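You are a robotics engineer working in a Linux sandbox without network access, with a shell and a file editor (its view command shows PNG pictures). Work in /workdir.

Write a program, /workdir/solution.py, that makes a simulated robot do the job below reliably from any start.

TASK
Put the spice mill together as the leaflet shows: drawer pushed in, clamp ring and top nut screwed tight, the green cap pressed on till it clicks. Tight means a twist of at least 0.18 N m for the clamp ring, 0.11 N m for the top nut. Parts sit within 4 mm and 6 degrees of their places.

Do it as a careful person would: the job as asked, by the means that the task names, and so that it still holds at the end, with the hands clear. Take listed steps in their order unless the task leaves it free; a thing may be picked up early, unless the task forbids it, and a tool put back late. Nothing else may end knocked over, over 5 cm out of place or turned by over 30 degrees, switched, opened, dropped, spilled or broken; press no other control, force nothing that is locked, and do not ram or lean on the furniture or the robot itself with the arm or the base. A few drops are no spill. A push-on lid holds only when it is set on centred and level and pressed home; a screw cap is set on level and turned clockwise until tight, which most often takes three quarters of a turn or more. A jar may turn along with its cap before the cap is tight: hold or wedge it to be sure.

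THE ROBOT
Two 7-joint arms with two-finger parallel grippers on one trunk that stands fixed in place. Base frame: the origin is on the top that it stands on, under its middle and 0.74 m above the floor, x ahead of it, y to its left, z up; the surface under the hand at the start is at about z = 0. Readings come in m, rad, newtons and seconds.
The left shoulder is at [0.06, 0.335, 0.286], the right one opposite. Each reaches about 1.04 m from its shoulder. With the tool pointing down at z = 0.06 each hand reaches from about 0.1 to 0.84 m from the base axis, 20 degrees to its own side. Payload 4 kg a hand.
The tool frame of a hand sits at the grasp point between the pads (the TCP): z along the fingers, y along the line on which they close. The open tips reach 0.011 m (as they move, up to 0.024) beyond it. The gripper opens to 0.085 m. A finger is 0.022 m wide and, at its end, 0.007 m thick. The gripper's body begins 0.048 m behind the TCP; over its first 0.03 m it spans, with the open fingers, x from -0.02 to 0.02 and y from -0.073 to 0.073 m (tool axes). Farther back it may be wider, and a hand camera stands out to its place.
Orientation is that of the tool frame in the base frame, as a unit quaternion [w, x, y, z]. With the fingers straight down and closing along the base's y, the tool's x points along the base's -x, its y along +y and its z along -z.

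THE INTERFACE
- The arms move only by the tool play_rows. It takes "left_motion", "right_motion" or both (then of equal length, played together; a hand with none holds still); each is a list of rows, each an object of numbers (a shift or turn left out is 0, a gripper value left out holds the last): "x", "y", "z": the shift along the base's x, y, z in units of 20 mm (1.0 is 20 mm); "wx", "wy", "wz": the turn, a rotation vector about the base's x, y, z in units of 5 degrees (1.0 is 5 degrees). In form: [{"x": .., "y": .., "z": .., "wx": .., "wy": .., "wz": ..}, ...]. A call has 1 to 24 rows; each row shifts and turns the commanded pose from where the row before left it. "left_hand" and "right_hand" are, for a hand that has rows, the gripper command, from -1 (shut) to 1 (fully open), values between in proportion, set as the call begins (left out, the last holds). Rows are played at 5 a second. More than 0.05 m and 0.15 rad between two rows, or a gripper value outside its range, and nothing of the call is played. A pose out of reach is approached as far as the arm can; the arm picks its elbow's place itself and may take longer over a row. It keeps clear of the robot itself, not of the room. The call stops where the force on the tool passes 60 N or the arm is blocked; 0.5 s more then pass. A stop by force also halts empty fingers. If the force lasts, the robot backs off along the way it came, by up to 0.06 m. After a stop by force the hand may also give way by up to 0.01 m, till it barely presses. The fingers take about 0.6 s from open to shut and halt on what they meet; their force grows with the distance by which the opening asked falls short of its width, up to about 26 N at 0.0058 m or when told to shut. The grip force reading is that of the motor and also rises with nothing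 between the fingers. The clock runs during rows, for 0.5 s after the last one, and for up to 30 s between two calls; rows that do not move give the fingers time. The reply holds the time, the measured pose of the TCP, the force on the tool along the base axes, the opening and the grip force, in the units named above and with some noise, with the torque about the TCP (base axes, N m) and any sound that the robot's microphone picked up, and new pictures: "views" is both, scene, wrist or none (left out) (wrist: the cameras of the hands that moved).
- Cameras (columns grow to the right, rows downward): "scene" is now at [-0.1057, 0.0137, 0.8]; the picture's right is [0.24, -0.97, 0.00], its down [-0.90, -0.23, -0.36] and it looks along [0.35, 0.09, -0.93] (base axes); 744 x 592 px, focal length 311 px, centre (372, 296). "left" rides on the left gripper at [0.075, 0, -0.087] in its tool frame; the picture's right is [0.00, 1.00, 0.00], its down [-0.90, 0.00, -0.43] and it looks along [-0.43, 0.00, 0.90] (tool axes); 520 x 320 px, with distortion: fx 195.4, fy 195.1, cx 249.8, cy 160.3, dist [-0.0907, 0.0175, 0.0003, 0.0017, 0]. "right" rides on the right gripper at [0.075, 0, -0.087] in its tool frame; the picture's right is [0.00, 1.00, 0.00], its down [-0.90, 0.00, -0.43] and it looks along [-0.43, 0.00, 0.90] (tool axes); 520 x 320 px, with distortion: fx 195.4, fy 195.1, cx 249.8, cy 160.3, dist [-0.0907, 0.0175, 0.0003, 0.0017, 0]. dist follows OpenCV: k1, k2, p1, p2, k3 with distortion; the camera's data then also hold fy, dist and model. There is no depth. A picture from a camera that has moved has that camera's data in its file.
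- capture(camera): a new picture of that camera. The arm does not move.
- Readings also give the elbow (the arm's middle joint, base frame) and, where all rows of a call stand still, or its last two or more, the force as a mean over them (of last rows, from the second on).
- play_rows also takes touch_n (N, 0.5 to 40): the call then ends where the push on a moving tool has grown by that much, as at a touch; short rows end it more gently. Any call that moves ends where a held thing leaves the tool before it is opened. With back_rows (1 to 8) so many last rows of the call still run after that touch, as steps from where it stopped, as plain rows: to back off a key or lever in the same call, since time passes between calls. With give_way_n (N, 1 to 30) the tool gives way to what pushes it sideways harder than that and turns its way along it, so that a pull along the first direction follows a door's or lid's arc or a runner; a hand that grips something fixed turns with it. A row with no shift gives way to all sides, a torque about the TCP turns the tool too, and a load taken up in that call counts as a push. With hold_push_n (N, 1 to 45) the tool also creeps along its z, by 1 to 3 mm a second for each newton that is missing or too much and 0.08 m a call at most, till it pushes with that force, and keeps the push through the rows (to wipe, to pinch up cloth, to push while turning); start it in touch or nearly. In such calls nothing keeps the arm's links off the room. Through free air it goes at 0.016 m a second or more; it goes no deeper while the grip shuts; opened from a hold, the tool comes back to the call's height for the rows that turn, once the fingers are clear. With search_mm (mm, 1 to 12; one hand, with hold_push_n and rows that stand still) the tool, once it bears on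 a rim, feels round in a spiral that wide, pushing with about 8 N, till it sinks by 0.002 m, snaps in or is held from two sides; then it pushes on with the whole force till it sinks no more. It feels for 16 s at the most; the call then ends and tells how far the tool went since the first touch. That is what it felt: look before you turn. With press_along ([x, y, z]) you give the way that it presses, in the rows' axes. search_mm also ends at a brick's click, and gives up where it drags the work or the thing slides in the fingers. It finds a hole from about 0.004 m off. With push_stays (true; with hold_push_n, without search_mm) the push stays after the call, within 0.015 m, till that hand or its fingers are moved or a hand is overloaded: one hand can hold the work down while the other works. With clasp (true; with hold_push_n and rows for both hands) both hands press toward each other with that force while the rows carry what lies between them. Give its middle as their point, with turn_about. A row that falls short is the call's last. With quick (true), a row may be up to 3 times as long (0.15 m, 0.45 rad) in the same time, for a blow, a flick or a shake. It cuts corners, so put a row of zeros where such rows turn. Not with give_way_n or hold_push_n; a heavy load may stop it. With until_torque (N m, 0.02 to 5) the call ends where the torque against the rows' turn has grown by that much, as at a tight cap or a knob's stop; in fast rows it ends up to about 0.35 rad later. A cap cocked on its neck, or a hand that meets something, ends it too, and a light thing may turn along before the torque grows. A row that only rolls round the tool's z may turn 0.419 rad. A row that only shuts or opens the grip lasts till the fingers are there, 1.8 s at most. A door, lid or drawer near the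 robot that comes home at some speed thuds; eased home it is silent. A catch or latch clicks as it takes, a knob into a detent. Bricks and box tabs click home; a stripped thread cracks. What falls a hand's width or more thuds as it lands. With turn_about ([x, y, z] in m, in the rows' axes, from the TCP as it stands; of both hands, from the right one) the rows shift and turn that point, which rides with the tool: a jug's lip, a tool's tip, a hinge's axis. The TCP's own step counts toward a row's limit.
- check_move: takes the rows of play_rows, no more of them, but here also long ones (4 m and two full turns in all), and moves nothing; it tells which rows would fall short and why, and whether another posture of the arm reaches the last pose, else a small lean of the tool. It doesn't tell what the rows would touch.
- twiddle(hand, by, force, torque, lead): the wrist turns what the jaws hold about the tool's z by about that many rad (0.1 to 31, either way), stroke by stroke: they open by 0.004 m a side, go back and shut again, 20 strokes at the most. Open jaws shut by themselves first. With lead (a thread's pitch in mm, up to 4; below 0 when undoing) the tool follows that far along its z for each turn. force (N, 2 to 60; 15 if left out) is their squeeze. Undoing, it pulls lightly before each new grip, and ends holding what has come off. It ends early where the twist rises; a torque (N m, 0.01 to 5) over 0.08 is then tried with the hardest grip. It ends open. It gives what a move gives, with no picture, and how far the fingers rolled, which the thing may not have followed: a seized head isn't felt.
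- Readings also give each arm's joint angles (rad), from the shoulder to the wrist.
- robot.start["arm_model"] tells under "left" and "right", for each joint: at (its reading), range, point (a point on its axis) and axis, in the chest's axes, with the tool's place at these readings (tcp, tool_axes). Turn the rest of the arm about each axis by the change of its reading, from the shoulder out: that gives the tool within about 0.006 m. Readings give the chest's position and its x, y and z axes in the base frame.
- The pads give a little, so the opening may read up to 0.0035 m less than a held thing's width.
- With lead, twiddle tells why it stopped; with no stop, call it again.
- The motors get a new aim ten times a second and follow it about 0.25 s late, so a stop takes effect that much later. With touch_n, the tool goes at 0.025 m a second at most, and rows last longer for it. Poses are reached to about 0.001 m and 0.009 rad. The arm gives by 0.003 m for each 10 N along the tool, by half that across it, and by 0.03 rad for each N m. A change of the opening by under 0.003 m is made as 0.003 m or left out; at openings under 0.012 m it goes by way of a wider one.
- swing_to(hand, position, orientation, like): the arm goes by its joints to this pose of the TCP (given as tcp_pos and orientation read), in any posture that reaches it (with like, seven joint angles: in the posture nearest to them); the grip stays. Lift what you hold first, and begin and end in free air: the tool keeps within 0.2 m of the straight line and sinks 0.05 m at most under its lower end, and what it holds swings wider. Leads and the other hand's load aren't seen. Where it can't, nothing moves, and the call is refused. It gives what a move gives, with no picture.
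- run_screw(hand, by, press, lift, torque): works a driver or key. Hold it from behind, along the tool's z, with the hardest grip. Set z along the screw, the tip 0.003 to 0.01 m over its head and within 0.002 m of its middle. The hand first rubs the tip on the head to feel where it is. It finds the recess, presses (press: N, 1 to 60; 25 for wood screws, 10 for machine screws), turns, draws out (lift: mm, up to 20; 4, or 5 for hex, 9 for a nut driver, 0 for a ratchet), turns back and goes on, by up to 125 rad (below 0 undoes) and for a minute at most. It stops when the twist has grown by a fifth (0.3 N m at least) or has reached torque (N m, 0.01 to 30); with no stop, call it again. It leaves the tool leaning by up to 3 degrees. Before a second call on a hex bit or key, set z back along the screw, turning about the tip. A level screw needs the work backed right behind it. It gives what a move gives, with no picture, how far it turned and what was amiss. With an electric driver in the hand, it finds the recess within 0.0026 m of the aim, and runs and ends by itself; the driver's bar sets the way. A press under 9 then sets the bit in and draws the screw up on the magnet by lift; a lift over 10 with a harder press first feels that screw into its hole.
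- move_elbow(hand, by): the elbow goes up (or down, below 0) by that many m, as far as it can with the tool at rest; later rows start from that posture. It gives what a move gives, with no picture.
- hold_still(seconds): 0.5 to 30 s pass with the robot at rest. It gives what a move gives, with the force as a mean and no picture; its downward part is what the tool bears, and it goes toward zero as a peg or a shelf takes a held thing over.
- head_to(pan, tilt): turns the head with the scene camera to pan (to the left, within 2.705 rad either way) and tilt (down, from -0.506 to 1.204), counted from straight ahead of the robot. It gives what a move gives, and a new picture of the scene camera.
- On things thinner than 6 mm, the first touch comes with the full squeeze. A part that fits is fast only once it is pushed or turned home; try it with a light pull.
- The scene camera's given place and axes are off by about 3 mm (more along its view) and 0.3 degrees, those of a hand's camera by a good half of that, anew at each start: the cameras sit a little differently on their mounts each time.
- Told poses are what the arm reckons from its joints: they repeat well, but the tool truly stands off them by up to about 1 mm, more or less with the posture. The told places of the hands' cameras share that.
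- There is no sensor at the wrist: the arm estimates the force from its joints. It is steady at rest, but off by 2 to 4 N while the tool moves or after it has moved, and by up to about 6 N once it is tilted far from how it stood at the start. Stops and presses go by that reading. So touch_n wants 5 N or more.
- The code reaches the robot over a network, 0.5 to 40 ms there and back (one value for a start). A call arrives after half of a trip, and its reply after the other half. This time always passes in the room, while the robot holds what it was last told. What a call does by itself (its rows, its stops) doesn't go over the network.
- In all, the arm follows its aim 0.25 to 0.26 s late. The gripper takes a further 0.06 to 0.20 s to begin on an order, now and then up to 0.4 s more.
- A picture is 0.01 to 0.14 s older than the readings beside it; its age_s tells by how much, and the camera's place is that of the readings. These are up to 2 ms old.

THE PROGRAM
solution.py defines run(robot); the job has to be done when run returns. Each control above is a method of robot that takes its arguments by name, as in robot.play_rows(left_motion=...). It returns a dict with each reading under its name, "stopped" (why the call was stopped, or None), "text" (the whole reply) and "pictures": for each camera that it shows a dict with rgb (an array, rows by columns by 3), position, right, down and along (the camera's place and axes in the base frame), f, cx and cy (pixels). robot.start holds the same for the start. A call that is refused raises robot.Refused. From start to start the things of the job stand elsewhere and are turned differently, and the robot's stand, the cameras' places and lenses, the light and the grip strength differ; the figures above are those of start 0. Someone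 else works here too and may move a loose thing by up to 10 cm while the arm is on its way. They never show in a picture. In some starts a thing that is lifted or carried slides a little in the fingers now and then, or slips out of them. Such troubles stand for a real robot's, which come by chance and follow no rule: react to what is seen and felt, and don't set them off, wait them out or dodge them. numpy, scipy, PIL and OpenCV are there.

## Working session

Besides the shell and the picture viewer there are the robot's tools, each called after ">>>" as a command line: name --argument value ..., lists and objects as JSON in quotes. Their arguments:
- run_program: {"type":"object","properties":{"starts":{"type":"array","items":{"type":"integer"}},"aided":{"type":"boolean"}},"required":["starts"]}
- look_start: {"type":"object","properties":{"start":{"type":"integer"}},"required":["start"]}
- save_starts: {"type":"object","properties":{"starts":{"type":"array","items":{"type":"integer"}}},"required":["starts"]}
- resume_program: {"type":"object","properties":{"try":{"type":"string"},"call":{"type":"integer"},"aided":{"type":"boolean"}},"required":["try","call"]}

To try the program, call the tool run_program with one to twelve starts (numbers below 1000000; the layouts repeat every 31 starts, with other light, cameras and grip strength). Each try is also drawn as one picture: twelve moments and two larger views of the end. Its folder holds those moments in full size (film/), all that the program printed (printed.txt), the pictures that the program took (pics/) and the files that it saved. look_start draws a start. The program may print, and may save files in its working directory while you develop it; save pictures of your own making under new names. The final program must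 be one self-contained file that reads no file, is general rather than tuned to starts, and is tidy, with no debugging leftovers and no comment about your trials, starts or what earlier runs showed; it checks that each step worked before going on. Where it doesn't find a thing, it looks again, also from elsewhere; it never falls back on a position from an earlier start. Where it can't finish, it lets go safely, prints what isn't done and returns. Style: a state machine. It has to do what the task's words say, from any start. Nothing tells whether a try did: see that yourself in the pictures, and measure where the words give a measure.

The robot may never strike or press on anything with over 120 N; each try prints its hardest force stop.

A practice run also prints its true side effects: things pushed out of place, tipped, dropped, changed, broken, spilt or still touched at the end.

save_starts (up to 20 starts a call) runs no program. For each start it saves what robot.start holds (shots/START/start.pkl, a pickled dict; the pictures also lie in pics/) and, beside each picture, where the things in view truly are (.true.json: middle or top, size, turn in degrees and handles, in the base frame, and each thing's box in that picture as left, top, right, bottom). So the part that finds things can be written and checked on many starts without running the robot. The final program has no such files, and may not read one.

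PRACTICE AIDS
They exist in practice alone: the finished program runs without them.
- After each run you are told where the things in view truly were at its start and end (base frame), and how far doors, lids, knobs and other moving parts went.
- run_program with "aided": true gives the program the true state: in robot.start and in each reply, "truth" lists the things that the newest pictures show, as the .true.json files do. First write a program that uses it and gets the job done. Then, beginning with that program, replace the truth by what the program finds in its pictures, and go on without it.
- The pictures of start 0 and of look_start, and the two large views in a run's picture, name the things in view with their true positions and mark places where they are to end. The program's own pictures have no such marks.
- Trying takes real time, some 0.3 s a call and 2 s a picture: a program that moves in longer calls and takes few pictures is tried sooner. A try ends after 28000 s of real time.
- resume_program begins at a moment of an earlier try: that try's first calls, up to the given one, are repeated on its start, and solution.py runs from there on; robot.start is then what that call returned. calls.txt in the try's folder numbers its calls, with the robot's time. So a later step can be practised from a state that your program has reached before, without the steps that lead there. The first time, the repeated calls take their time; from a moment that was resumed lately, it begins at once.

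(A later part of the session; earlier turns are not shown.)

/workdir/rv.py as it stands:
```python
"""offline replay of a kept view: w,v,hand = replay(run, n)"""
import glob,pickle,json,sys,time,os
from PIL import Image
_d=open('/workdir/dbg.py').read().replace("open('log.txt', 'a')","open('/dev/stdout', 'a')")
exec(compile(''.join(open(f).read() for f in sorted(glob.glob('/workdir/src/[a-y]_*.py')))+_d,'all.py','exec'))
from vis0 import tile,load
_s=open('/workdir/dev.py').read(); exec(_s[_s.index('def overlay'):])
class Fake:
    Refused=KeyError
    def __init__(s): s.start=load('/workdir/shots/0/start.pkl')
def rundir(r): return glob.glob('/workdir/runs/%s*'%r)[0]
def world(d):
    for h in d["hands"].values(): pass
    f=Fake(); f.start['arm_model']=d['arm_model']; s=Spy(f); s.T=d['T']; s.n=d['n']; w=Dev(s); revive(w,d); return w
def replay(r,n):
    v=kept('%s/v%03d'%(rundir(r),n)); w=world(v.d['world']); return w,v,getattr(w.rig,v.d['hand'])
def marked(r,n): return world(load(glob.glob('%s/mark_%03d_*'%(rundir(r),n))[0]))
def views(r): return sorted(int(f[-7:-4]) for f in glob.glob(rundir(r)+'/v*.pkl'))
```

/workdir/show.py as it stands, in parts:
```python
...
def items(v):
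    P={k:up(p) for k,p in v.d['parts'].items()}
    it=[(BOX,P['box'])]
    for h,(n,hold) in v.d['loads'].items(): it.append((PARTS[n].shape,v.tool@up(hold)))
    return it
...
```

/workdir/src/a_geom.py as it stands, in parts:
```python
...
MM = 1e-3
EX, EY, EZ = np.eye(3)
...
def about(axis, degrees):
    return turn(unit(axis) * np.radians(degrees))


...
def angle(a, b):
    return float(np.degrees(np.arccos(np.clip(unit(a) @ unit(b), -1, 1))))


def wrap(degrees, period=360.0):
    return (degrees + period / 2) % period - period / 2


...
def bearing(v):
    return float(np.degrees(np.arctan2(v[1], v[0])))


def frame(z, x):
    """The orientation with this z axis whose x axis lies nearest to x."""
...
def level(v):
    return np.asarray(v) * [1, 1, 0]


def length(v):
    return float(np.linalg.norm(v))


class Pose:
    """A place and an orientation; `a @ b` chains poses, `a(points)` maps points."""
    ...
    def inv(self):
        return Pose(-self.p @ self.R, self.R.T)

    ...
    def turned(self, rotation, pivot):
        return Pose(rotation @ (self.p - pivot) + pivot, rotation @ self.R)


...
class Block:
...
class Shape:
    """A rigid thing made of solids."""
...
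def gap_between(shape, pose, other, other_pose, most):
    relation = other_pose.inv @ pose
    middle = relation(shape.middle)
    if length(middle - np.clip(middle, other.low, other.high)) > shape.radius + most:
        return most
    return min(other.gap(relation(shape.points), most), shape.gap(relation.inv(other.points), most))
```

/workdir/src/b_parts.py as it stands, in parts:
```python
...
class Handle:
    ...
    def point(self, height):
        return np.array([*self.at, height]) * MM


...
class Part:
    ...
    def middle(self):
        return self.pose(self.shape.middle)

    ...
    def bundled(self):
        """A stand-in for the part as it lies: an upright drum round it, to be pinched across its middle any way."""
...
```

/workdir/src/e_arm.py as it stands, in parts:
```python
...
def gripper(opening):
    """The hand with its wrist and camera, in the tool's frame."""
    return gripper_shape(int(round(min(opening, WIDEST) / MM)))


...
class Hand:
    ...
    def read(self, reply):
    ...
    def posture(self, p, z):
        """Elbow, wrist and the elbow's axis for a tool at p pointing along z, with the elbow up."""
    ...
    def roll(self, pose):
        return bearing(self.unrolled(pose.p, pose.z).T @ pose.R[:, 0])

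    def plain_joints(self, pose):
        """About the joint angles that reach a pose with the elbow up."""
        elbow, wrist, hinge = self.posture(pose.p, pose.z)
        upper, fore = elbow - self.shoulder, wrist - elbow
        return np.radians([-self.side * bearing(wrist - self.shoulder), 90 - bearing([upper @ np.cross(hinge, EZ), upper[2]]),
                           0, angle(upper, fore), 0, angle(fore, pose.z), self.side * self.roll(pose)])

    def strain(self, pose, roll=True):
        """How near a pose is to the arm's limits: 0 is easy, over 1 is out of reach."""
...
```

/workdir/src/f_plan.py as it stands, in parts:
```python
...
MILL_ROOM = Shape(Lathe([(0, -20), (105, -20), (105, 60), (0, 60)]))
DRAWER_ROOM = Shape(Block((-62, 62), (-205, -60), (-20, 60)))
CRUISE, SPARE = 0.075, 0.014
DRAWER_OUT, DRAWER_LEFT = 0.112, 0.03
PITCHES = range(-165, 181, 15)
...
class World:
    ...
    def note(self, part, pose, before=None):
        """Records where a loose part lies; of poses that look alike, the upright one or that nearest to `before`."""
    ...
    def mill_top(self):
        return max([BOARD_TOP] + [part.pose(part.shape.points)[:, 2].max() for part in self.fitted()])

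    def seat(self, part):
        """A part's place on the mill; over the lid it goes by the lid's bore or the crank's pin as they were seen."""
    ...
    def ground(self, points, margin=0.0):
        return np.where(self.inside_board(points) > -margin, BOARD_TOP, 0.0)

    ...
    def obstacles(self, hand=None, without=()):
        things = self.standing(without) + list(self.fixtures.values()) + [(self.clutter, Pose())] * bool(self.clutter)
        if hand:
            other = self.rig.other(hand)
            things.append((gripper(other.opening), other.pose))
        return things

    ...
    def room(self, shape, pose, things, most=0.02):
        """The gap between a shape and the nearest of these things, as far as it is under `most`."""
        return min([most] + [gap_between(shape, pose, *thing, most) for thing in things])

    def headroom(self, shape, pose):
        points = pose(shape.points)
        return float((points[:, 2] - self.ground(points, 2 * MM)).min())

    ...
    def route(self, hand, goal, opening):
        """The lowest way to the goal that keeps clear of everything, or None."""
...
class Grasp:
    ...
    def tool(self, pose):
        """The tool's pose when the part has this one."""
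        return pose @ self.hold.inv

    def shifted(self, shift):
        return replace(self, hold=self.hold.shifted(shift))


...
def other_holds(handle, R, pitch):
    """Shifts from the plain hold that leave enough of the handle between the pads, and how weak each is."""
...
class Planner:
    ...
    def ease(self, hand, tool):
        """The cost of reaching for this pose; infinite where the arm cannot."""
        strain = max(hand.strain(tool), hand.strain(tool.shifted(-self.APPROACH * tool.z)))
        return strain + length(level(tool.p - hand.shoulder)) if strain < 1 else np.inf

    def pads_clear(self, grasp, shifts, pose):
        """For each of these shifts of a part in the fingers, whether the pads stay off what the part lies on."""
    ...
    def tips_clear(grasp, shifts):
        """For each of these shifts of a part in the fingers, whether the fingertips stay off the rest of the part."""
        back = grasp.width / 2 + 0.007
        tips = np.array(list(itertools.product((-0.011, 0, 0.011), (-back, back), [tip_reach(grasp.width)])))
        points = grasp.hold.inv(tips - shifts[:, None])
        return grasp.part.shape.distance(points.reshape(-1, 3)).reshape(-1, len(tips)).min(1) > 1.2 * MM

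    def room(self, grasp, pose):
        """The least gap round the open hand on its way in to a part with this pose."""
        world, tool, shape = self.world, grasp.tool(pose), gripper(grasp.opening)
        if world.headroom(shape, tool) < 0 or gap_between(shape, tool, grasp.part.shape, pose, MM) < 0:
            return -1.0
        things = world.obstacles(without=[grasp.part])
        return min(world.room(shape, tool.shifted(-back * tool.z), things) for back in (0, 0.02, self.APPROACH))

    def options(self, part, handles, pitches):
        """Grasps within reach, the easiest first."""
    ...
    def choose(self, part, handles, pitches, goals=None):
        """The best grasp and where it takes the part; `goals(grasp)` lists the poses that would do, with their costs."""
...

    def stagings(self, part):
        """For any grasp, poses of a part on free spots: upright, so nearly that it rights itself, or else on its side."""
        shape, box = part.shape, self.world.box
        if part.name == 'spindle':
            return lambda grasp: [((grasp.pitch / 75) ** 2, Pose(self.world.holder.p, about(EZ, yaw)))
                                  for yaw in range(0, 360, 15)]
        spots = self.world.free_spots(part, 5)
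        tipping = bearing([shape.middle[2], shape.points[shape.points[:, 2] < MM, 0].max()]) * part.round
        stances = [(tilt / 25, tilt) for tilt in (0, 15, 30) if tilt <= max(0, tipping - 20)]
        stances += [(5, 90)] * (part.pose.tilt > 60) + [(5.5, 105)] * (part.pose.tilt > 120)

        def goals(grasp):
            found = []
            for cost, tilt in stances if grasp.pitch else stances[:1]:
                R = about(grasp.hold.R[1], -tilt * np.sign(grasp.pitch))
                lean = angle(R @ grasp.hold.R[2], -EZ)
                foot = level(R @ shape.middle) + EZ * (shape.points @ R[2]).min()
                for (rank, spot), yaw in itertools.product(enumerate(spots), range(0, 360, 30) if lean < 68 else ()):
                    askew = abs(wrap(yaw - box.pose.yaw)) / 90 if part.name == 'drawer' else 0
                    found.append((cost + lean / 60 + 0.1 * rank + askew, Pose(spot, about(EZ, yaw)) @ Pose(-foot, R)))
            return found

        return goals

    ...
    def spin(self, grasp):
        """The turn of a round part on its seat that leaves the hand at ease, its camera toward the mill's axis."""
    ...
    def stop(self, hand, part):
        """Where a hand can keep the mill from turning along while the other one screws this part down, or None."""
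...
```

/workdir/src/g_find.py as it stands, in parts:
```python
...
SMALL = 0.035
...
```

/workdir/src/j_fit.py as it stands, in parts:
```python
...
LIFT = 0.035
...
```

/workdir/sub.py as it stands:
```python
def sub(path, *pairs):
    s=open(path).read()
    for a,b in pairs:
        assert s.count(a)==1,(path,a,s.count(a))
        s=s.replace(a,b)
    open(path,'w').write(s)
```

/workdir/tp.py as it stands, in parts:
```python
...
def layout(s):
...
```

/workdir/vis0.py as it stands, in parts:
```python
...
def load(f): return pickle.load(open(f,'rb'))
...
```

```bash
cd /workdir && cat > mc2.py <<'EOF'
"""whole plan on recombined layouts: mc2.py first count seconds"""
from tp import *
L={}
for s in range(24):
    W=layout(s).world
    for n,p in W.parts.items():
        if p.pose: L.setdefault(n,[]).append(W.board.inv@p.pose)
ref=load('worlds/0.pkl')
def make(k):
    rng=np.random.default_rng(k); w=world(ref); W=w.world
    for h in w.rig.hands: h.pose=h.aim=h.rest; h.joints=h.plain_joints(h.rest)
    b=np.array([rng.choice([.29,.29,.34]),rng.choice([-.13,-.13,-.03,.02,.07,.12,.17]),0]); d=b-level(W.board.p); W.board=Pose(b)
    W.clutter=Shape(*[Block(*((x.span+d[:,None])/MM)) for x in W.clutter.solids])
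    for n in ('leaflet','holder'): W.fixtures[n]=(W.fixtures[n][0],W.fixtures[n][1].shifted(d))
    for p in W.parts.values(): p.pose=None
    for n in ['spindle','box','drawer','lid','hopper']+list(W.parts):
        p=W.parts[n]
        if p.pose: continue
        for _ in range(60):
            pose=W.board@L[n][rng.integers(len(L[n]))]
            if n!='spindle':
                pose=pose.shifted(rng.uniform(-.03,.03)*EY)
                if n!='crank' or pose.tilt<1: pose=pose.turned(about(pose.z if pose.tilt<45 else EZ,rng.uniform(0,360)),pose(p.shape.middle))
                if abs(W.headroom(p.shape,pose))>.004: continue
            if n=='spindle' or W.room(p.shape,pose,W.obstacles(),.01)>.003: W.note(p,pose); break
    return w
def moved(w,p,g,goal,o):
    W=w.world; h=g.hand; tool=g.tool(p.pose); r1=W.route(h,tool.shifted(-.045*tool.z),g.opening)
    h.aim=h.pose=tool.shifted(LIFT*EZ); h.load=g; h.joints=h.plain_joints(h.aim); r2=W.route(h,g.tool(goal).shifted(.025*EZ),g.width); h.load=None; h.aim=h.pose=h.rest; h.joints=h.plain_joints(h.rest)
    if r1 is None or r2 is None: o.append('NOROUTE %s %s'%(p.name,r1 is None))
    elif max(h.strain(x,roll=False) for x in r1+r2)>1: o.append('STRAIN %s %.1f'%(p.name,max(h.strain(x,roll=False) for x in r1+r2)))
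def tag(p): return '%s@%s t%.0f'%(p.name,np.round(p.middle[:2]*1e3),p.pose.tilt)
def move(w,p,goals,o,depth=0):
    W=w.world; P=w.planner
    for _ in range(4):
        g,goal=P.choose(p,p.handles,PITCHES,goals or P.stagings(p))
        if g:
            moved(w,p,g,goal,o); o.append('%s:%s%d>%d'%(p.name[:5],g.hand.name[0],g.pitch,round(goal.tilt)))
            if goal.tilt<40 and p.round and goal.tilt>1: goal=Pose([*goal(p.shape.middle)[:2],float(W.ground(goal.p))])
            W.note(p,goal); return True
        gaps={q:gap_between(p.shape,p.pose,q.shape,q.pose,.06) for q in W.parts.values() if q.pose and not q.fitted and q not in (p,W.box,W.in_holder)}
        for q in sorted((q for q in gaps if gaps[q]<.06),key=gaps.get):
            g,goal=P.choose(q,q.handles,PITCHES,P.stagings(q))
            if g: o.append('(clear %s)'%q.name); W.note(q,goal); break
        else:
            g=None
            if p.shape.radius<=SMALL:
                b,l,p.pose=p.bundled(),p.pose,None; within=b.pose.inv@l; g,goal=P.choose(b,b.handles,PITCHES,P.stagings(b)); p.pose=l
            if not g: o.append('NONE '+tag(p)); return False
            o.append('PLUCK '+tag(p)); W.note(p,goal@within)
    o.append('LOOP '+tag(p)); return False
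def plan(w):
    W=w.world; P=w.planner; o=[]
    site,bl=P.site(); W.reserved=[(MILL_ROOM,site),(DRAWER_ROOM,site)]
    for p in bl: move(w,p,None,o)
    if site is not W.box.pose: move(w,W.box,lambda g:[(0,site)],o); W.box.pose=site
    W.box.fitted=True
    for n,p in list(W.parts.items())[1:]:
        g=None
        for k in range(5 if p.pose else 0):
            goals=(lambda g:[(0,W.seat(p)@Pose([0,-DRAWER_OUT,0]))]) if n=='drawer' else None
            g=P.choose(p,p.fitting_handles,[0],goals)[0] if p.pose.tilt<2 else None
            if g or not move(w,p,None,o): break
        else: o.append('NOFIT '+n if p.pose else '')
        if g:
            if n=='spindle': W.in_holder=None
            goal=W.seat(p)@Pose([0,-DRAWER_OUT,0]) if n=='drawer' else Pose(W.seat(p).p+max(0,W.mill_top()-W.seat(p).p[2])*EZ,P.spin(g))
            moved(w,p,g,goal,o)
        p.pose=W.seat(p); p.fitted=True
        if n=='drawer': W.reserved=W.reserved[:1]
        if n in('clamp ring','top nut') and g and all(P.stop(h,p) is None for h in w.rig.hands): o.append('NOBRACE '+n)
    return o
if __name__=='__main__':
    T=time.time()
    for k in eval(sys.argv[1]):
        if time.time()-T>float(sys.argv[2]): break
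        t=time.time(); w=make(k)
        try: o=plan(w)
        except Mishap as e: o=['MISHAP %s'%e]
        print(k,w.world.board.p[:2]*1e3,', '.join(o),'%.0fs'%(time.time()-t),flush=True)
EOF
export OMP_NUM_THREADS=1 OPENBLAS_NUM_THREADS=1; (python mc2.py "range(0,100)" 270 > /tmp/o1 2>&1 &  python mc2.py "range(100,200)" 270 > /tmp/o2 2>&1; wait); cat /tmp/o1 /tmp/o2
```

```text
0 [340.  70.] box:l0>0, hoppe:r0>0, STRAIN top nut 1.1 20s
1 [290.  20.] box:r-15>0, drawe:l-30>0, hoppe:r0>0, NONE top nut@[ 141. -298.] t43, knob:r-45>0, cap:r-30>0 27s
2 [ 340. -130.] clamp:r-15>0, crank:r-30>0, knob:r-45>0, STRAIN cap 1.5 19s
3 [ 340. -130.] box:r0>0, clamp:l-15>0, hoppe:r0>0, crank:r-15>0, STRAIN top nut 1.7, knob:r-30>0, cap:r-45>0 35s
4 [340. 170.] box:r0>0, burr :l-45>0, hoppe:l0>0 24s
5 [340. 120.] box:l0>0, clamp:l-45>15, hoppe:r0>0 26s
6 [290.  20.] box:l0>0, drawe:l0>0, crank:l0>0, cap:r-45>0 15s
7 [340.  70.] box:l0>0, drawe:l-15>0, drawe:l0>0, drawe:l0>0, drawe:l0>0, drawe:l0>0, NOFIT drawer, hoppe:r0>0, crank:r0>0, STRAIN top nut 1.0, top n:l-45>0 25s
8 [340. -30.] box:r0>0, hoppe:r0>0, crank:l-15>0, top n:l-15>0, STRAIN knob 1.2, cap:r-15>0 27s
9 [290. 170.] box:r0>0, burr :l-30>0, clamp:l-30>0 17s
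10 [340. 170.] box:r0>0, drawe:l0>0, crank:r-30>0 13s
11 [ 290. -130.] clamp:l-30>0, crank:r-45>0, top n:r-30>0, cap:r-15>0 20s
12 [ 290. -130.] box:l0>0, STRAIN crank 1.9, crank:r-30>0, top n:r-30>0, knob:r-15>0, cap:r-30>0 19s
100 [340. 120.] box:r0>0, STRAIN burr ring 1.1, top n:r150>105, top n:r60>15 19s
101 [290. 170.] box:r0>0, burr :l-30>0, hoppe:r0>0, lock :l-15>0, knob:r-15>0 30s
102 [ 290. -130.] thrus:r0>0, box:r0>0, clamp:l-30>0, hoppe:r0>0, crank:r0>0, top n:r-30>0, knob:r-30>0, cap:r-15>0 37s
103 [290. -30.] box:r0>0, crank:r-30>0, top n:r-60>15, knob:r-45>0, cap:r135>105, cap:r90>30 27s
104 [340. 120.] burr :l-30>0, hoppe:r0>0, STRAIN knob 1.5 25s
105 [290.  70.] box:l0>0, drawe:l-15>0, top n:r-30>0 12s
106 [290. 170.] box:r0>0, burr :l-30>0, crank:r-15>0 15s
107 [290.  70.] box:l0>0, burr :r-15>0, top n:r-30>0, STRAIN cap 1.3, cap:l-15>0 22s
108 [290. 120.] box:l0>0, burr :l-45>0, hoppe:l0>0, crank:l0>0, lock :l-15>0 33s
109 [290.  20.] box:r0>0, clamp:l-15>0, crank:l-15>0, knob:r-45>0, cap:r-30>0 23s
110 [290. 170.] box:r0>0, burr :l-30>0, clamp:l-45>0, crank:r-30>0, lock :l-15>0, knob:l60>0, cap:r-30>0 30s
```

```bash
cd /workdir && cat > t10.py <<'EOF'
import mc2
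from mc2 import *
def parts(h,pose):
    elbow,wrist,_=h.posture(pose.p,pose.z); span=length(wrist-h.shoulder); o=wrist-h.shoulder
    return 'hyp %.0f span %.0f brg %.0f mast %.1f bend %.0f'%(1e3*np.hypot(*o[:2]),span*1e3,bearing(o),(-h.side*bearing(o)-72)/22 if h.side*wrist[1]<.14 else 0,angle(wrist-elbow,pose.z))
def moved(w,p,g,goal,o):
    W=w.world; h=g.hand; tool=g.tool(p.pose); r1=W.route(h,tool.shifted(-.045*tool.z),g.opening)
    h.aim=h.pose=tool.shifted(LIFT*EZ); h.load=g; h.joints=h.plain_joints(h.aim); r2=W.route(h,g.tool(goal).shifted(.025*EZ),g.width); h.load=None; h.aim=h.pose=h.rest; h.joints=h.plain_joints(h.rest)
    for nm,r in (('in',r1),('out',r2)):
        S=[h.strain(x,roll=False) for x in r]
        if max(S)>1:
            k=int(np.argmax(S)); print(tag(p),h.name,'pitch',g.pitch,nm,'grasp strain %.2f'%h.strain(tool),'worst row %d/%d %.2f'%(k,len(r),S[k]),np.round(r[k].p*1e3),parts(h,r[k]),'rows over',sum(s>1 for s in S),flush=True)
mc2.moved=moved
for k in eval(sys.argv[1]): print(k); plan(make(k))
EOF
export OMP_NUM_THREADS=1 OPENBLAS_NUM_THREADS=1; (python t10.py "[2,3,12]" > /tmp/o1 2>&1 &  python t10.py "[8,104,107]" > /tmp/o2 2>&1; wait); cat /tmp/o1 /tmp/o2; sed -n '/def swing/,/def grip/p;/def take/,/def play/p' src/e_arm.py; sed -n '/def insert_drawer/,/def push_drawer/p' src/j_fit.py
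```

```text
2
cap@[ 203. -342.] t0 left pitch 0 in grasp strain 0.78 worst row 42/48 1.53 [ 203. -342.  259.] hyp 692 span 747 brg -78 mast 0.3 bend 112 rows over 5
cap@[ 203. -342.] t0 left pitch 0 out grasp strain 0.78 worst row 3/25 1.34 [ 203. -342.  221.] hyp 692 span 734 brg -78 mast 0.3 bend 106 rows over 10
3
top nut@[ 293. -326.] t0 left pitch 0 in grasp strain 0.91 worst row 41/46 1.45 [ 293. -326.  217.] hyp 701 span 742 brg -71 mast -0.1 bend 109 rows over 5
top nut@[ 293. -326.] t0 left pitch 0 out grasp strain 0.91 worst row 4/19 1.67 [ 293. -326.  260.] hyp 701 span 757 brg -71 mast -0.1 bend 112 rows over 9
12
crank@[ 151. -410.] t0 right pitch -30 out grasp strain 0.03 worst row 10/33 1.86 [ 194. -382.  479.] hyp 291 span 547 brg -14 mast 0.0 bend 127 rows over 13
8
knob@[ 290. -292.] t0 left pitch 0 in grasp strain 0.45 worst row 39/45 1.21 [ 290. -292.  258.] hyp 668 span 725 brg -70 mast -0.1 bend 102 rows over 2
knob@[ 290. -292.] t0 left pitch 0 out grasp strain 0.45 worst row 3/18 1.05 [ 290. -292.  227.] hyp 668 span 713 brg -70 mast -0.1 bend 94 rows over 2
104
knob@[ 278. -317.] t0 left pitch 0 in grasp strain 0.72 worst row 40/47 1.48 [ 278. -317.  258.] hyp 688 span 743 brg -72 mast -0.0 bend 112 rows over 5
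107
cap@[  14. -146.] t0 left pitch -15 out grasp strain 0.65 worst row 19/30 1.26 [169.  92. 462.] hyp 346 span 588 brg -65 mast -0.3 bend 115 rows over 7
    def take(self, reply):
        self.reply = reply
        self.snaps += 'snap' in reply['text']
        for hand in self.hands:
            hand.read(reply)
        return reply

    def play(self, ways, grips=None, **options):
    def swing(self, hand, pose):
        """Brings the arm to a nearby pose with its elbow up; where its joints find no way, it keeps its posture."""
        x, y, z, w = Rotation.from_matrix(pose.R).as_quat()
        try:
            reply = self.take(self.robot.swing_to(hand=hand.name, position=pose.p.tolist(), orientation=[w, x, y, z],
                                                  like=hand.plain_joints(pose).tolist()))
        except self.robot.Refused:
            return self.move(hand, pose)
        hand.aim, hand.sure = (hand.pose, False) if reply['stopped'] else (pose, True)
        return reply['stopped']

    def twiddle(self, hand, **options):
        reply = self.take(self.robot.twiddle(hand=hand.name, **options))
        hand.aim, hand.sure = hand.pose, False
        return reply

    def grip(self, hand, opening):
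    def insert_drawer(self):
        """Sets the drawer most of the way into the box."""
        world, drawer = self.world, self.world.parts['drawer']

        def before_box(out, rise):
            return world.seat(drawer) @ Pose([0, -out, rise * MM])

        grasp = self.pick(drawer, lambda grasp: [(0, before_box(DRAWER_OUT, 0))])
        hand = grasp.hand
        self.hover(grasp, lambda: grasp.tool(before_box(DRAWER_OUT, 70)))
        for rise in (3, 6, 0.5, 3):
            self.hover(grasp, lambda: grasp.tool(before_box(DRAWER_OUT, rise)))
            start = grasp.tool(before_box(DRAWER_OUT, rise))
            self.slide(hand, start)
            self.advance(hand, grasp.tool(before_box(DRAWER_LEFT, rise)))
            self.see_mill(self.look(hand))
            if length(hand.pose(grasp.hold.p) - before_box(DRAWER_LEFT, rise).p) < 0.012:
                drawer.pose, drawer.fitted, hand.load = before_box(DRAWER_LEFT, 0), True, None
                self.back_off(hand, grasp.opening)
                return
            self.slide(hand, start)
        world.box.fitted = False
        raise Mishap('the drawer does not go into the box')

    def drawer_gap(self):
        """How far the drawer stands out."""
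        world, drawer, views = self.world, self.world.parts['drawer'], []
        for _ in range(3):
            box = world.box.pose
            views.append(self.look_at(drawer, box([0, -0.05, 0.04]), 0.06, EZ - 0.7 * box.R[:, 1], views))
            if self.see_mill(views[-1]) and self.see_seated(views[-1], drawer):
                return -world.seat(drawer).inv(drawer.pose.p)[1]
        raise Mishap('the drawer is not to be seen')

    def push_drawer(self):
```

```bash
cd /workdir && cat > t11.py <<'EOF'
from mc2 import *
from collections import Counter
def why(w,p,handles,pitches,goals=None,show=False):
    W=w.world; P=w.planner; C=Counter()
    for cost,plain in P.options(p,handles,pitches):
        k=(plain.hand.name,plain.pitch)
        if not np.isfinite(cost): C[k+('strain',)]+=1; continue
        shifts,weak=other_holds(plain.handle,plain.hold.R.T,plain.pitch)
        clear=P.pads_clear(plain,shifts,p.pose)&P.tips_clear(plain,shifts)
        if not clear.any(): C[k+('pads',)]+=1; continue
        g=plain.shifted(shifts[clear][0]); g.opening=g.width+SPARE/2; tool=g.tool(p.pose); sh=gripper(g.opening)
        if W.headroom(sh,tool)<0: C[k+('ground',)]+=1; continue
        if gap_between(sh,tool,p.shape,p.pose,MM)<0: C[k+('self',)]+=1; continue
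        if P.room(g,p.pose)<.0015: C[k+('room',)]+=1; continue
        if goals:
            for _,goal in goals(g):
                t=g.tool(goal)
                if show: print(k,'goal ease %.2f room %.1f roll %.0f'%(P.ease(g.hand,t),1e3*P.room(g,goal),g.hand.roll(t)),[(n,round(1e3*gap_between(sh,t,q.shape,q.pose,.02))) for n,q in W.parts.items() if q.pose and gap_between(sh,t,q.shape,q.pose,.02)<.01])
        C[k+('ok',)]+=1
    print([(k,C[k]) for k in sorted(C) if k[2]!='strain'])
if sys.argv[1]=='7':
    w=make(7); W=w.world; P=w.planner; o=[]
    site,bl=P.site(); W.reserved=[(MILL_ROOM,site),(DRAWER_ROOM,site)]; print(site.p,site.yaw,[b.name for b in bl]); W.box.pose=site; W.box.fitted=True
    p=W.parts['drawer']; goals=lambda g:[(0,W.seat(p)@Pose([0,-DRAWER_OUT,0]))]
    for k in range(2):
        print(tag(p),p.pose.yaw); why(w,p,p.fitting_handles,[0],goals,True); move(w,p,None,o)
else:
    w=make(1); W=w.world; p=W.parts['top nut']
    print([tag(q) for q in W.parts.values() if q.pose]); 
    for q in W.parts.values():
        if q.name not in ('top nut','knob','cap'): q.pose=None
    print(p.pose.z,W.headroom(p.shape,p.pose)); why(w,p,p.handles,PITCHES)
EOF
export OMP_NUM_THREADS=1 OPENBLAS_NUM_THREADS=1; (python t11.py 7 > /tmp/o1 2>&1 &  python t11.py 1 > /tmp/o2 2>&1; wait); cat /tmp/o1 /tmp/o2
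```

```text
[0.3 0.  0. ] -90.00000000027003 []
drawer@[246. 445.] t0 -132.05500564949136
[]
drawer@[300. 390.] t0 -90.00000000027003
[]
['box@[145. -43.] t9', 'drawer@[265. 365.] t0', 'burr ring@[220. 230.] t0', 'clamp ring@[156. 137.] t0', 'spindle@[340. 170.] t0', 'hopper@[ 450. -195.] t16', 'lid@[ 315. -353.] t0', 'thrust washer@[339.  30.] t0', 'crank@[ 190. -162.] t0', 'lock collar@[312. 244.] t0', 'top nut@[ 141. -298.] t43', 'knob@[ 120. -271.] t0', 'cap@[ 207. -356.] t0']
[-0.7  0.   0.7] -0.0008248645059460002
[(('left', -105, 'ground'), 2), (('left', -90, 'ground'), 2), (('left', -75, 'room'), 3), (('left', -60, 'room'), 3), (('left', -45, 'room'), 3), (('left', -30, 'room'), 4), (('left', 30, 'room'), 4), (('left', 45, 'room'), 3), (('left', 60, 'room'), 3), (('left', 75, 'room'), 3), (('left', 90, 'ground'), 1), (('left', 90, 'room'), 1), (('left', 105, 'ground'), 2), (('right', -105, 'ground'), 5), (('right', -90, 'ground'), 5), (('right', -75, 'room'), 5)]
```

```bash
cd /workdir && python - <<'EOF'
from sub import sub
sub('src/f_plan.py',('''        def goals(grasp):
            found = []
''','''        places = []
        for (rank, spot), yaw in itertools.product(enumerate(spots), range(0, 360, 30)):
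            place = Pose(spot, about(EZ, yaw))
            askew = abs(wrap(yaw - box.pose.yaw)) / 90 if part.name == 'drawer' else 0
            places.append((0.1 * rank + askew + 4 * self.remoteness(part, place), place))

        def goals(grasp):
            found = []
'''),('''                for (rank, spot), yaw in itertools.product(enumerate(spots), range(0, 360, 30) if lean < 68 else ()):
                    askew = abs(wrap(yaw - box.pose.yaw)) / 90 if part.name == 'drawer' else 0
                    found.append((cost + lean / 60 + 0.1 * rank + askew, Pose(spot, about(EZ, yaw)) @ Pose(-foot, R)))
''','''                if lean < 68:
                    found += [(cost + lean / 60 + extra, place @ Pose(-foot, R)) for extra, place in places]
'''),('''    def stagings(self, part):
''','''    def remoteness(self, part, place):
        """From 0 to 1, how hard it is for an upright hand to take a part that stands here for fitting."""
        points = [place(handle.point(handle.low) - level(part.shape.middle)) + 0.02 * EZ for handle in part.fitting_handles]
        strain = min(hand.strain(Pose(p, frame(-EZ, EX)), roll=False) for p in points for hand in self.world.rig.hands)
        return float(np.clip((strain - 0.6) / 0.3, 0, 1))

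    def stagings(self, part):
'''))
s=open('src/f_plan.py').read(); s=s.replace('''(part.pose.tilt > 120)

        places''','''(part.pose.tilt > 120)
        places'''); open('src/f_plan.py','w').write(s)
EOF
cat >> t11.py <<'EOF'
    for y in (-.26,-.28,-.3,-.32,-.335,-.36,-.38):
        for q in W.parts.values():
            if q.name not in ('top nut','box'): q.pose=None
        W.box.pose=Pose([.32,0,.012]); p.pose=p.pose.shifted((y-p.middle[1])*EY); keep=p.pose; o=[]; move(w,p,None,o); print(y,o); p.pose=keep
EOF
export OMP_NUM_THREADS=1 OPENBLAS_NUM_THREADS=1; (python t11.py 7 > /tmp/o1 2>&1 &  python t11.py 1 > /tmp/o2 2>&1; wait); cat /tmp/o1 /tmp/o2; sed -n '/def stagings/,/return goals/p' src/f_plan.py
```

```text
[0.3 0.  0. ] -90.00000000027003 []
drawer@[246. 445.] t0 -132.05500564949136
[]
drawer@[380. 390.] t0 -90.00000000027003
('left', 0) goal ease inf room 17.4 roll -165 []
('left', 0) goal ease 0.58 room 16.6 roll 13 []
('left', 0) goal ease inf room 16.6 roll -167 []
('left', 0) goal ease 0.45 room 17.4 roll 15 []
[(('left', 0, 'ok'), 4)]
['box@[145. -43.] t9', 'drawer@[265. 365.] t0', 'burr ring@[220. 230.] t0', 'clamp ring@[156. 137.] t0', 'spindle@[340. 170.] t0', 'hopper@[ 450. -195.] t16', 'lid@[ 315. -353.] t0', 'thrust washer@[339.  30.] t0', 'crank@[ 190. -162.] t0', 'lock collar@[312. 244.] t0', 'top nut@[ 141. -298.] t43', 'knob@[ 120. -271.] t0', 'cap@[ 207. -356.] t0']
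[-0.7  0.   0.7] -0.0008248645059460002
[(('left', -105, 'ground'), 2), (('left', -90, 'ground'), 2), (('left', -75, 'room'), 3), (('left', -60, 'room'), 3), (('left', -45, 'room'), 3), (('left', -30, 'room'), 4), (('left', 30, 'room'), 4), (('left', 45, 'room'), 3), (('left', 60, 'room'), 3), (('left', 75, 'room'), 3), (('left', 90, 'ground'), 1), (('left', 90, 'room'), 1), (('left', 105, 'ground'), 2), (('right', -105, 'ground'), 5), (('right', -90, 'ground'), 5), (('right', -75, 'room'), 5)]
-0.26 ['top n:l-45>0']
-0.28 ['top n:r-75>30']
-0.3 ['top n:r-75>30']
-0.32 ['top n:r-75>30']
-0.335 ['top n:r-75>30']
-0.36 ['top n:r-75>30']
-0.38 ['top n:r-75>30']
    def stagings(self, part):
        """For any grasp, poses of a part on free spots: upright, so nearly that it rights itself, or else on its side."""
        shape, box = part.shape, self.world.box
        if part.name == 'spindle':
            return lambda grasp: [((grasp.pitch / 75) ** 2, Pose(self.world.holder.p, about(EZ, yaw)))
                                  for yaw in range(0, 360, 15)]
        spots = self.world.free_spots(part, 5)
        tipping = bearing([shape.middle[2], shape.points[shape.points[:, 2] < MM, 0].max()]) * part.round
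        stances = [(tilt / 25, tilt) for tilt in (0, 15, 30) if tilt <= max(0, tipping - 20)]
        stances += [(5, 90)] * (part.pose.tilt > 60) + [(5.5, 105)] * (part.pose.tilt > 120)
        places = []
        for (rank, spot), yaw in itertools.product(enumerate(spots), range(0, 360, 30)):
            place = Pose(spot, about(EZ, yaw))
            askew = abs(wrap(yaw - box.pose.yaw)) / 90 if part.name == 'drawer' else 0
            places.append((0.1 * rank + askew + 4 * self.remoteness(part, place), place))

        def goals(grasp):
            found = []
            for cost, tilt in stances if grasp.pitch else stances[:1]:
                R = about(grasp.hold.R[1], -tilt * np.sign(grasp.pitch))
                lean = angle(R @ grasp.hold.R[2], -EZ)
                foot = level(R @ shape.middle) + EZ * (shape.points @ R[2]).min()
                if lean < 68:
                    found += [(cost + lean / 60 + extra, place @ Pose(-foot, R)) for extra, place in places]
            return found

        return goals
```

```bash
cd /workdir && cat dbg.py; sed -n '/def hover/,/def press_on/p' src/j_fit.py; sed -n '/def see_lying/,/def inspect/p' src/i_scout.py; tail -42 runs/040_start23/calls.txt | tr '\n' ';'; grep -n "mark\|== " runs/038_start19/log.txt | head -20; grep -n "== " runs/037_start16/log.txt | head -8; grep -n "== " runs/038_start18/log.txt | head -8
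```

```text
# ---- development only ----
import pickle, time, os, re, traceback
np.set_printoptions(precision=1, suppress=True, linewidth=200)
NAMES = {'box': 'spice mill box', 'drawer': 'mill drawer', 'spindle': 'mill spindle', 'hopper': 'mill hopper', 'lid': 'hopper lid', 'crank': 'mill crank', 'knob': 'crank knob', 'cap': 'knob cap'}
def save(name, obj): pickle.dump(obj, open(name + '.pkl', 'wb'))
def pp(p): return None if p is None else (p.p, p.R)
def up(t): return None if t is None else Pose(*t)
def log(*a):
    with open('log.txt', 'a') as f: print(*a, file=f)
class Spy:
    def __init__(self, robot):
        self.r = robot; self.n = 0; self.t0 = time.time(); self.T = {}; self.Refused = robot.Refused; self.start = dict(robot.start); self.note(robot.start); self.last = robot.start
    def note(self, o):
        for t in o.get('truth') or []: self.T[t['name']] = t
    def __getattr__(self, k):
        def f(**a):
            o = getattr(self.r, k)(**a); self.n += 1; self.note(o); self.last = o
            with open('joints.txt', 'a') as out:
                for h in ('left', 'right'):
                    if h + '_motion' in a or a.get('hand') == h:
                        print(self.n, o['time'], int(time.time() - self.t0), k[:4], h[0], len(a.get(h + '_motion', ())), np.array(o[h + '_tcp_pos']) * 1e3, np.round(np.degrees(o[h + '_joint angles'])).astype(int), np.array(o[h + '_contact_force']), o[h + '_opening'], self.said()[:150], file=out)
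            s = self.said()
            if s and 'as much as was asked' not in s and k != 'head_to' or 'heard' in s: log('  #%d said:' % self.n, s[:200])
            return o
        return f
    def truth(self, name): return self.T.get(NAMES.get(name, name))
    def said(self):
        return ' | '.join(l for l in self.last['text'].splitlines() if not re.match(r'(left|right)_|(left|right) joints allow|chest|head pan|time:|truth|picture|stops so far', l))[:600]
def snapshot(w):
    s = w.rig.robot; W = w.world
    return dict(n=s.n, T=dict(s.T), arm_model=s.start['arm_model'], board=pp(W.board), fixtures={k: pp(v[1]) for k, v in W.fixtures.items()},
        clutter=W.clutter and [b.span for b in W.clutter.solids], reserved=[pp(r[1]) for r in W.reserved], in_holder=bool(W.in_holder), open=[x.name for x in w.open],
        parts={k: (pp(p.pose), p.fitted, p.screwed) for k, p in W.parts.items()},
        hands={h.name: (pp(h.mount), pp(h.aim), h.white, h.load and (h.load.part.name, h.load.part.handles.index(h.load.handle), pp(h.load.hold), h.load.pitch, h.load.opening), pp(h.pose), h.opening) for h in w.rig.hands})
def revive(w, d):
    W = w.world; W.board = up(d['board'])
    for k, v in d['fixtures'].items(): W.fixtures[k] = ({'leaflet': LEAFLET, 'holder': HOLDER}.get(k, POST), up(v))
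    W.clutter = d['clutter'] and Shape(*[Block(*(s / MM)) for s in d['clutter']]); W.reserved = list(zip((MILL_ROOM, DRAWER_ROOM), map(up, d['reserved']))); W.in_holder = W.parts['spindle'] if d['in_holder'] else None; W.holder = W.fixtures.get('holder', [0, None])[1]
    for k, (p, f, sc) in d['parts'].items(): W.parts[k].pose = up(p); W.parts[k].fitted = f; W.parts[k].screwed = sc
    for h in w.rig.hands:
        m, a, h.white, l, pose, h.opening = d['hands'][h.name]; h.mount = up(m); h.aim = up(a); h.pose = up(pose); h.load = None
        if l: p = W.parts[l[0]]; h.load = Grasp(p, p.handles[l[1]], h, up(l[2]), l[3], l[4])
    w.open = [State[x] for x in d['open']]
def resumed(robot, path):
    d = pickle.load(open(path, 'rb')); s = Spy(robot); s.start['arm_model'] = d['arm_model']; s.n = d['n']; s.T = {**d['T'], **s.T}
    w = Dev(s); revive(w, d); return w
class Dev(Job):
    stop_at = None; skip = ()
    def __init__(w, robot):
        Job.__init__(w, robot)
        def traced(f):
            def g():
                try: f()
                except Exception as e:
                    if not isinstance(e, Mishap): log('  CRASH', traceback.format_exc())
                    raise
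            return g
        w.steps = {k: traced(f) for k, f in w.steps.items()}; w.recover = traced(w.recover)
        w.s = robot; look = w.rig.look; w.depth = 0
        def kept(hand):
            v = look(hand); v.n = w.s.n
            save('v%03d' % w.s.n, dict(rgb=np.clip(v.rgb * 64, 0, 65535).astype(np.uint16), camera=pp(v.camera), tool=pp(v.tool), focal=v.focal, centre=v.centre, dist=v.dist, clear=np.packbits(v.clear), hand=hand.name, world=snapshot(w)))
            return v
        w.rig.look = kept
    def err(w, part, pose=None):
        t = w.s.truth(part.name); pose = pose or part.pose
        if pose is None: return 'LOST'
        own = 'at %s tilt %d' % (np.round(pose(part.shape.middle) * 1e3).astype(int), round(pose.tilt))
        if not t: return own
        return own + '/%d err %s%s' % (t['tilt'], (pose(part.shape.middle) - t['centre']) * 1e3, '' if part.round else ' yaw %.1f' % wrap(pose.yaw - t['yaw']))
    def say(w, *a): log('  #%d t%d' % (w.s.n, w.rig.reply['time']), *a)
    def next_state(w, state):
        if state.name == w.stop_at: return State.DONE
        if state.name in w.skip:
            h = next(h for h in w.rig.hands if h.load); g = w.settle(h); g.part.pose = g.part.pose.shifted(0.006 * EZ); w.leave(h, g.part, g.opening); w.open.remove(state); return w.open[0]
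        save('mark_%03d_%s' % (w.s.n, state.name), snapshot(w)); log('STATE', state.name, 'call', w.s.n, 't', w.rig.reply['time'], 'real', int(time.time() - w.s.t0))
        n = sum(w.mishaps.values()); nxt = Job.next_state(w, state)
        if sum(w.mishaps.values()) > n: log('MISHAP in', state.name, 'call', w.s.n)
        return nxt
    def tighten(w, part, **k):
        real = w.rig.twiddle
        if SHORT and part.name == 'top nut':
            def short(hand, **o):
                r = dict(real(hand, **{**o, 'by': 1.5})); r['fingers rolled'] = 20; r['stopped'] = r['stopped'] or 'torque asked'
                part.pose = Pose(w.world.seat(part).p + 0.0055 * EZ, part.pose.R); return r
            w.rig.twiddle = short
        try: Job.tighten(w, part, **k)
        finally: w.rig.twiddle = real
    def survey(w, *a):
        Job.survey(w, *a)
        for p in w.world.parts.values():
            if not p.fitted: log('    ', p.name, w.err(p))
    def inspect(w, p):
        FITS.clear()
        try: Job.inspect(w, p)
        finally: w.say('inspect', p.name, w.err(p), 'q', ' '.join(FITS))
    def see_perched(w, p):
        r = Job.see_perched(w, p); w.say('perched', p.name, r, w.err(p)); return r
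    def find_front(w): Job.find_front(w); w.say('front', w.err(w.world.box))
    def calibrate(w, h): Job.calibrate(w, h); w.say('calib', h.name, (h.mount.p - MOUNT.p) * 1e3, w.err(w.world.box))
    def close_on(w, g):
        r = Job.close_on(w, g); w.say('close_on', g.part.name, g.hand.name, 'pitch', g.pitch, 'open %.0f' % (g.opening * 1e3), 'now %.1f' % (g.hand.opening * 1e3), r); return r
    def set_down(w, h, goal):
        p = h.load.part; Job.set_down(w, h, goal); w.say('set_down', p.name, np.round(p.middle * 1e3), 'tilt %d' % p.pose.tilt)
    def see_hold(w, g, v, *a):
        m = g.part.shape.middle; b = g.hold; FITS.clear(); r = Job.see_hold(w, g, v, *a)
        w.say('hold', g.part.name, r, 'seen', (LAST[0].pose(m) - b(m))[:1] * 1e3, 'change', (g.hold(m) - b(m)) * 1e3, np.degrees(turn_between(b.R, g.hold.R)), FITS, w.err(g.part, v.tool @ g.hold)); return r
    def see_slide(w, g, v):
        m = g.part.shape.middle; b = g.hold; FITS.clear(); Job.see_slide(w, g, v)
        w.say('slide', g.part.name, 'change' if b is not g.hold else 'kept', (LAST[0].pose(m) - b(m)) * 1e3, np.degrees(turn_between(b.R, LAST[0].pose.R)), FITS, w.err(g.part, v.tool @ g.hold))
    def brace(w, h, p): Job.brace(w, h, p); w.say('brace', h.name, w.world.box.pose.inv(h.pose.p) * 1e3, h.pose.z, 'F', h.force)
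    def see_mill(w, v):
        b = w.world.box.pose; FITS.clear(); r = Job.see_mill(w, v); w.say('mill', r, FITS, 'moved', (w.world.box.pose.p - b.p)[:2] * 1e3, w.err(w.world.box)); return r
    def see_fitted(w, v, p, *a):
        FITS.clear(); r = Job.see_fitted(w, v, p, *a); w.say('seated', p.name, r, FITS, w.err(p)); return r
    def feel_in(w, h, goal, *a):
        r = Job.feel_in(w, h, goal, *a); w.say('feel_in', r, goal.inv(h.pose.p) * [1e3, 1e3, -1e3], 'F', h.force); return r
    def peck(w, h, seat, *a):
        n = w.s.n; z = h.pose.p[2] - seat.p[2]; r = Job.peck(w, h, seat, *a); w.say('peck', r, 'at %.1f' % (z * 1e3), 'x', w.s.n - n, seat.inv(h.pose.p)[:2] * 1e3); return r
FITS = []; LAST = [0]
def _spy():
    global find_shape
    fs, best, init = find_shape, Search.closely, Mishap.__init__
    def find_shape(*a, **k): f = LAST[0] = fs(*a, **k); FITS.append('%.2f/%d' % (f.support, f.samples)); return f
    def b(self, spots): f, l = best(self, spots); FITS.append('%.2f(t%d,b%d,L%d)' % (f.support, round(f.pose.tilt), bearing(f.pose.z), l) if f.pose else 'none'); return f, l
    Search.closely = b
    def i(self, *a): init(self, *a); log('  RAISE', *a)
    Mishap.__init__ = i
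_spy()
def run(robot):
    w = Dev(Spy(robot)); w.stop_at = STOP; w.skip = SKIP; go(w)
def go(w):
    state = w.open[0]
    while state not in (State.DONE, State.FAILED): state = w.next_state(state)
    if state is State.FAILED: w.give_up()
    log('END', state.name, w.doubts, 't', w.rig.reply['time'], 'real', int(time.time() - w.s.t0)); print(state.name, w.doubts)
STOP = None; SKIP = (); SHORT = False
    def hover(self, grasp, place):
        """Holds a part at `place()`, which goes by the mill, and sees both from there."""
        world, hand = self.world, grasp.hand
        for _ in range(4):
            self.travel(hand, place())
            if not grasp.held:
                raise Mishap('the %s slipped out of the fingers' % grasp.part.name)
            view = self.look(hand)
            if self.see_mill(view):
                for part in (world.parts['lid'], world.parts['crank']):
                    if part.fitted:
                        self.see_seated(view, part)
                self.see_slide(grasp, view)
                if length(place().p - hand.aim.p) < 0.012:
                    return
            else:
                self.find_mill()
        raise Mishap('the mill does not stay in sight')

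    def aim(self, grasp, entry):
        """Brings a part just over where it first may touch the mill; gives the tool's pose with the part seated."""
        world, hand, spin = self.world, grasp.hand, self.planner.spin(grasp)

        def seated():
            return grasp.tool(Pose(world.seat(grasp.part).p, spin))

        self.hover(grasp, lambda: lookout(seated(), entry))
        for height in (entry + 12, entry + 4):
            self.slide(hand, seated().shifted(height * MM * EZ))
        return seated()

    def put_on(self, part, entry, slack=3.5, rest=0, twist=0):
        """Lowers a part till it bears within `slack` of `rest`; gives the hand, which still holds it."""
        grasp = self.pick(part)
        hand = grasp.hand
        for dabs in (6, 15, 30):
            seated = self.aim(grasp, entry)
            if self.feel_in(hand, seated.shifted(rest * MM * EZ), slack * MM, twist, dabs):
                return hand
            self.slide(hand, hand.aim.shifted((seated.p[2] + (entry + 12) * MM - hand.aim.p[2]) * EZ), stride=0.008)
        part.misses += 1
        raise Mishap('the %s does not go on' % part.name)

    def feel_in(self, hand, goal, slack, twist, dabs):
        """Lowers the load till it bears near the goal, and feels round for the hole wherever it bears earlier."""
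        beyond = 4 * MM
        for _ in range(8):
            short = self.advance(hand, Pose([*hand.aim.p[:2], goal.p[2] - beyond], hand.aim.R), 5, 1.5 * MM) - beyond
            if short < MM - beyond:
                before = self.world.box.pose
                return self.see_mill(self.look(hand)) and length(self.world.box.pose.p - before.p) < 3 * MM
            if short < slack:
                return True
            if not self.peck(hand, goal, twist, dabs):
                break
        return False

    def peck(self, hand, seat, twist, dabs):
        """Dabs the load on a rim, each time where the hole is now likeliest, till it sinks."""
        steps = np.arange(-20, 21) * 0.2 * MM
        places = np.stack(np.meshgrid(steps, steps), -1)
        chance = (1 + ((places / [MM, 0.7 * MM]) ** 2).sum(-1) / 4) ** -3
        rim, place, lag = hand.pose.p[2], np.zeros(2), level(hand.aim.p - hand.pose.p)
        axis, floor = (seat @ hand.load.hold).p, Pose(level(seat.p), frame(-EZ, seat.R[:, 0]))

        def pose(height, degrees):
            tool = Pose(floor([*place, 0]) + (rim + height * MM) * EZ, seat.R)
            return tool.turned(about(EZ, degrees), axis + tool.p - seat.p).shifted(lag)

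        for k in range(dabs):
            turns = np.linspace(-twist, twist, 2 * twist // 7 + 1) * (-1) ** k
            lifted = hand.aim.shifted((rim + 2 * MM - hand.aim.p[2]) * EZ)
            way = [lifted] * 2 + hand.straight(lifted, pose(2.5, turns[0])) + [pose(2.5, turns[0]), pose(-0.5, turns[0])]
            expect_no_stop(self.rig.play({hand: way + [pose(-2.5, degrees) for degrees in turns]}))
            if hand.pose.p[2] < rim - 1.5 * MM:
                return True
            lagging = level(hand.aim.p - hand.pose.p)
            tried = place + (floor.R.T @ (lag - lagging))[:2]
            lag = (lag + lagging) / 2
            chance *= 1 - 0.9 * np.exp(-(np.linalg.norm(places - tried, axis=-1) / (0.55 * MM)) ** 4)
            place = places.reshape(-1, 2)[np.argmax(ndimage.gaussian_filter(chance, 1.8))]
        return False

    def settle(self, hand):
        """Counts what a hand holds as seated on the mill."""
        grasp, hand.load = hand.load, None
        grasp.part.pose = Pose(self.world.seat(grasp.part).p, about(EZ, (hand.pose @ grasp.hold).yaw))
        grasp.part.fitted = True
        return grasp

    def leave(self, hand, part, opening):
        """Lets go of a part on the mill and makes sure by sight that it stays there."""
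        world = self.world
        self.back_off(hand, opening, 0.03)
        tool = hand.aim if abs(hand.roll(hand.aim)) < 120 else Pose(hand.aim.p, hand.unrolled(hand.aim.p, -EZ))
        self.travel(hand, lookout(tool, max(0.0, world.mill_top() - tool.p[2]) / MM + 20))
        views = [self.look(hand)]
        while not (self.see_mill(views[-1]) and self.see_seated(views[-1], part)):
            if len(views) == 3:
                return self.look_for_fallen(part)
            slant = EZ + unit(level(world.rig.middle - part.middle))
            views.append(self.look_at(part, radius=0.06, wanted=slant, unlike=views))

    def look_for_fallen(self, part):
        """Makes sure that a part which cannot be seen on its seat does not lie elsewhere."""
        seat, part.pose, part.fitted = part.pose, None, False
        self.survey(CLEAR)
        if part.pose:
            raise Mishap('the %s came off the mill' % part.name)
        part.pose, part.fitted = seat, True
        self.doubts.append('the %s was felt to go on, but could not be seen on its seat' % part.name)

    def fit(self, part, **heights):
        hand = self.put_on(part, **heights)
        self.leave(hand, part, self.settle(hand).opening)

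    def press_on(self, part, entry):
    def see_lying(self, part):
        """Finds from close by how a part lies on the board or the table; where it is gone, looks round for it."""
        world = self.world
        for _ in range(3 if part.pose else 0):
            fit = self.fit_closely(part)
            if fit.support < CLEAR:
                around = Search(world, part, [self.look_at(part, radius=0.13)]).anywhere(part.middle, (0.14, 0.14))
                if around.support > max(FAINT, fit.support) and length(around.pose(part.shape.middle) - part.middle) > 0.01:
                    world.note(part, around.pose, part.pose)
                    continue
                fit = around if fit.support < FAINT else fit
            if fit.support < FAINT:
                break
            world.note(part, fit.pose, part.pose)
            return True
        return False

    def see_perched(self, part):
        """Looks from all sides whether a part lies on the mill or leans against it."""
        world = self.world
        subject, centre = world.box, level(world.box.pose.p) + 0.55 * world.mill_top() * EZ
        wide = 0.085 + part.shape.radius
        for radius, reach in ((wide, wide), (part.shape.radius, 0.015)):
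            views = []
            for side in (0, 120, 240):
                views.append(self.look_at(subject, centre, radius, EZ + 0.4 * heading(side), views))
            search = Perch(world, part, views)
            fit = search.around(centre, reach)
            if fit.support < FAINT / 2:
                return False
            subject, centre = part, fit.pose(part.shape.middle)
        if fit.support < CLEAR and search.exact(fit.pose).support < SURE:
            return False
        world.note(part, fit.pose)
        return search.gap(fit.pose) < 4 * MM or self.see_lying(part)

    def inspect(self, part):
521 1409.7 s play_rows;522 1410.5 s play_rows;523 1412.8 s play_rows;524 1414.7 s swing_to;525 1415.4 s play_rows;526 1418.1 s play_rows;527 1418.8 s play_rows;528 1420.8 s play_rows;529 1426.2 s play_rows;530 1427.5 s play_rows;531 1430.5 s swing_to;532 1432.8 s play_rows;533 1433.8 s play_rows;534 1434.5 s play_rows;535 1435.7 s play_rows;536 1440.9 s play_rows;537 1443.6 s swing_to;538 1445.1 s play_rows;539 1447.3 s play_rows;540 1448.0 s play_rows;541 1451.0 s play_rows;542 1454.0 s play_rows;543 1454.7 s play_rows;544 1455.8 s play_rows;545 1456.8 s play_rows;546 1457.9 s play_rows;547 1458.6 s swing_to;548 1459.4 s play_rows;549 1460.7 s play_rows;550 1461.4 s play_rows;551 1466.2 s play_rows;552 1468.5 s play_rows;553 1474.1 s play_rows;554 1476.4 s play_rows;555 1477.3 s play_rows;556 1478.3 s play_rows;557 1479.4 s play_rows;558 1481.2 s play_rows;559 1482.0 s play_rows;560 1484.8 s play_rows;561 1485.6 s play_rows;562 1491.2 s play_rows;
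```

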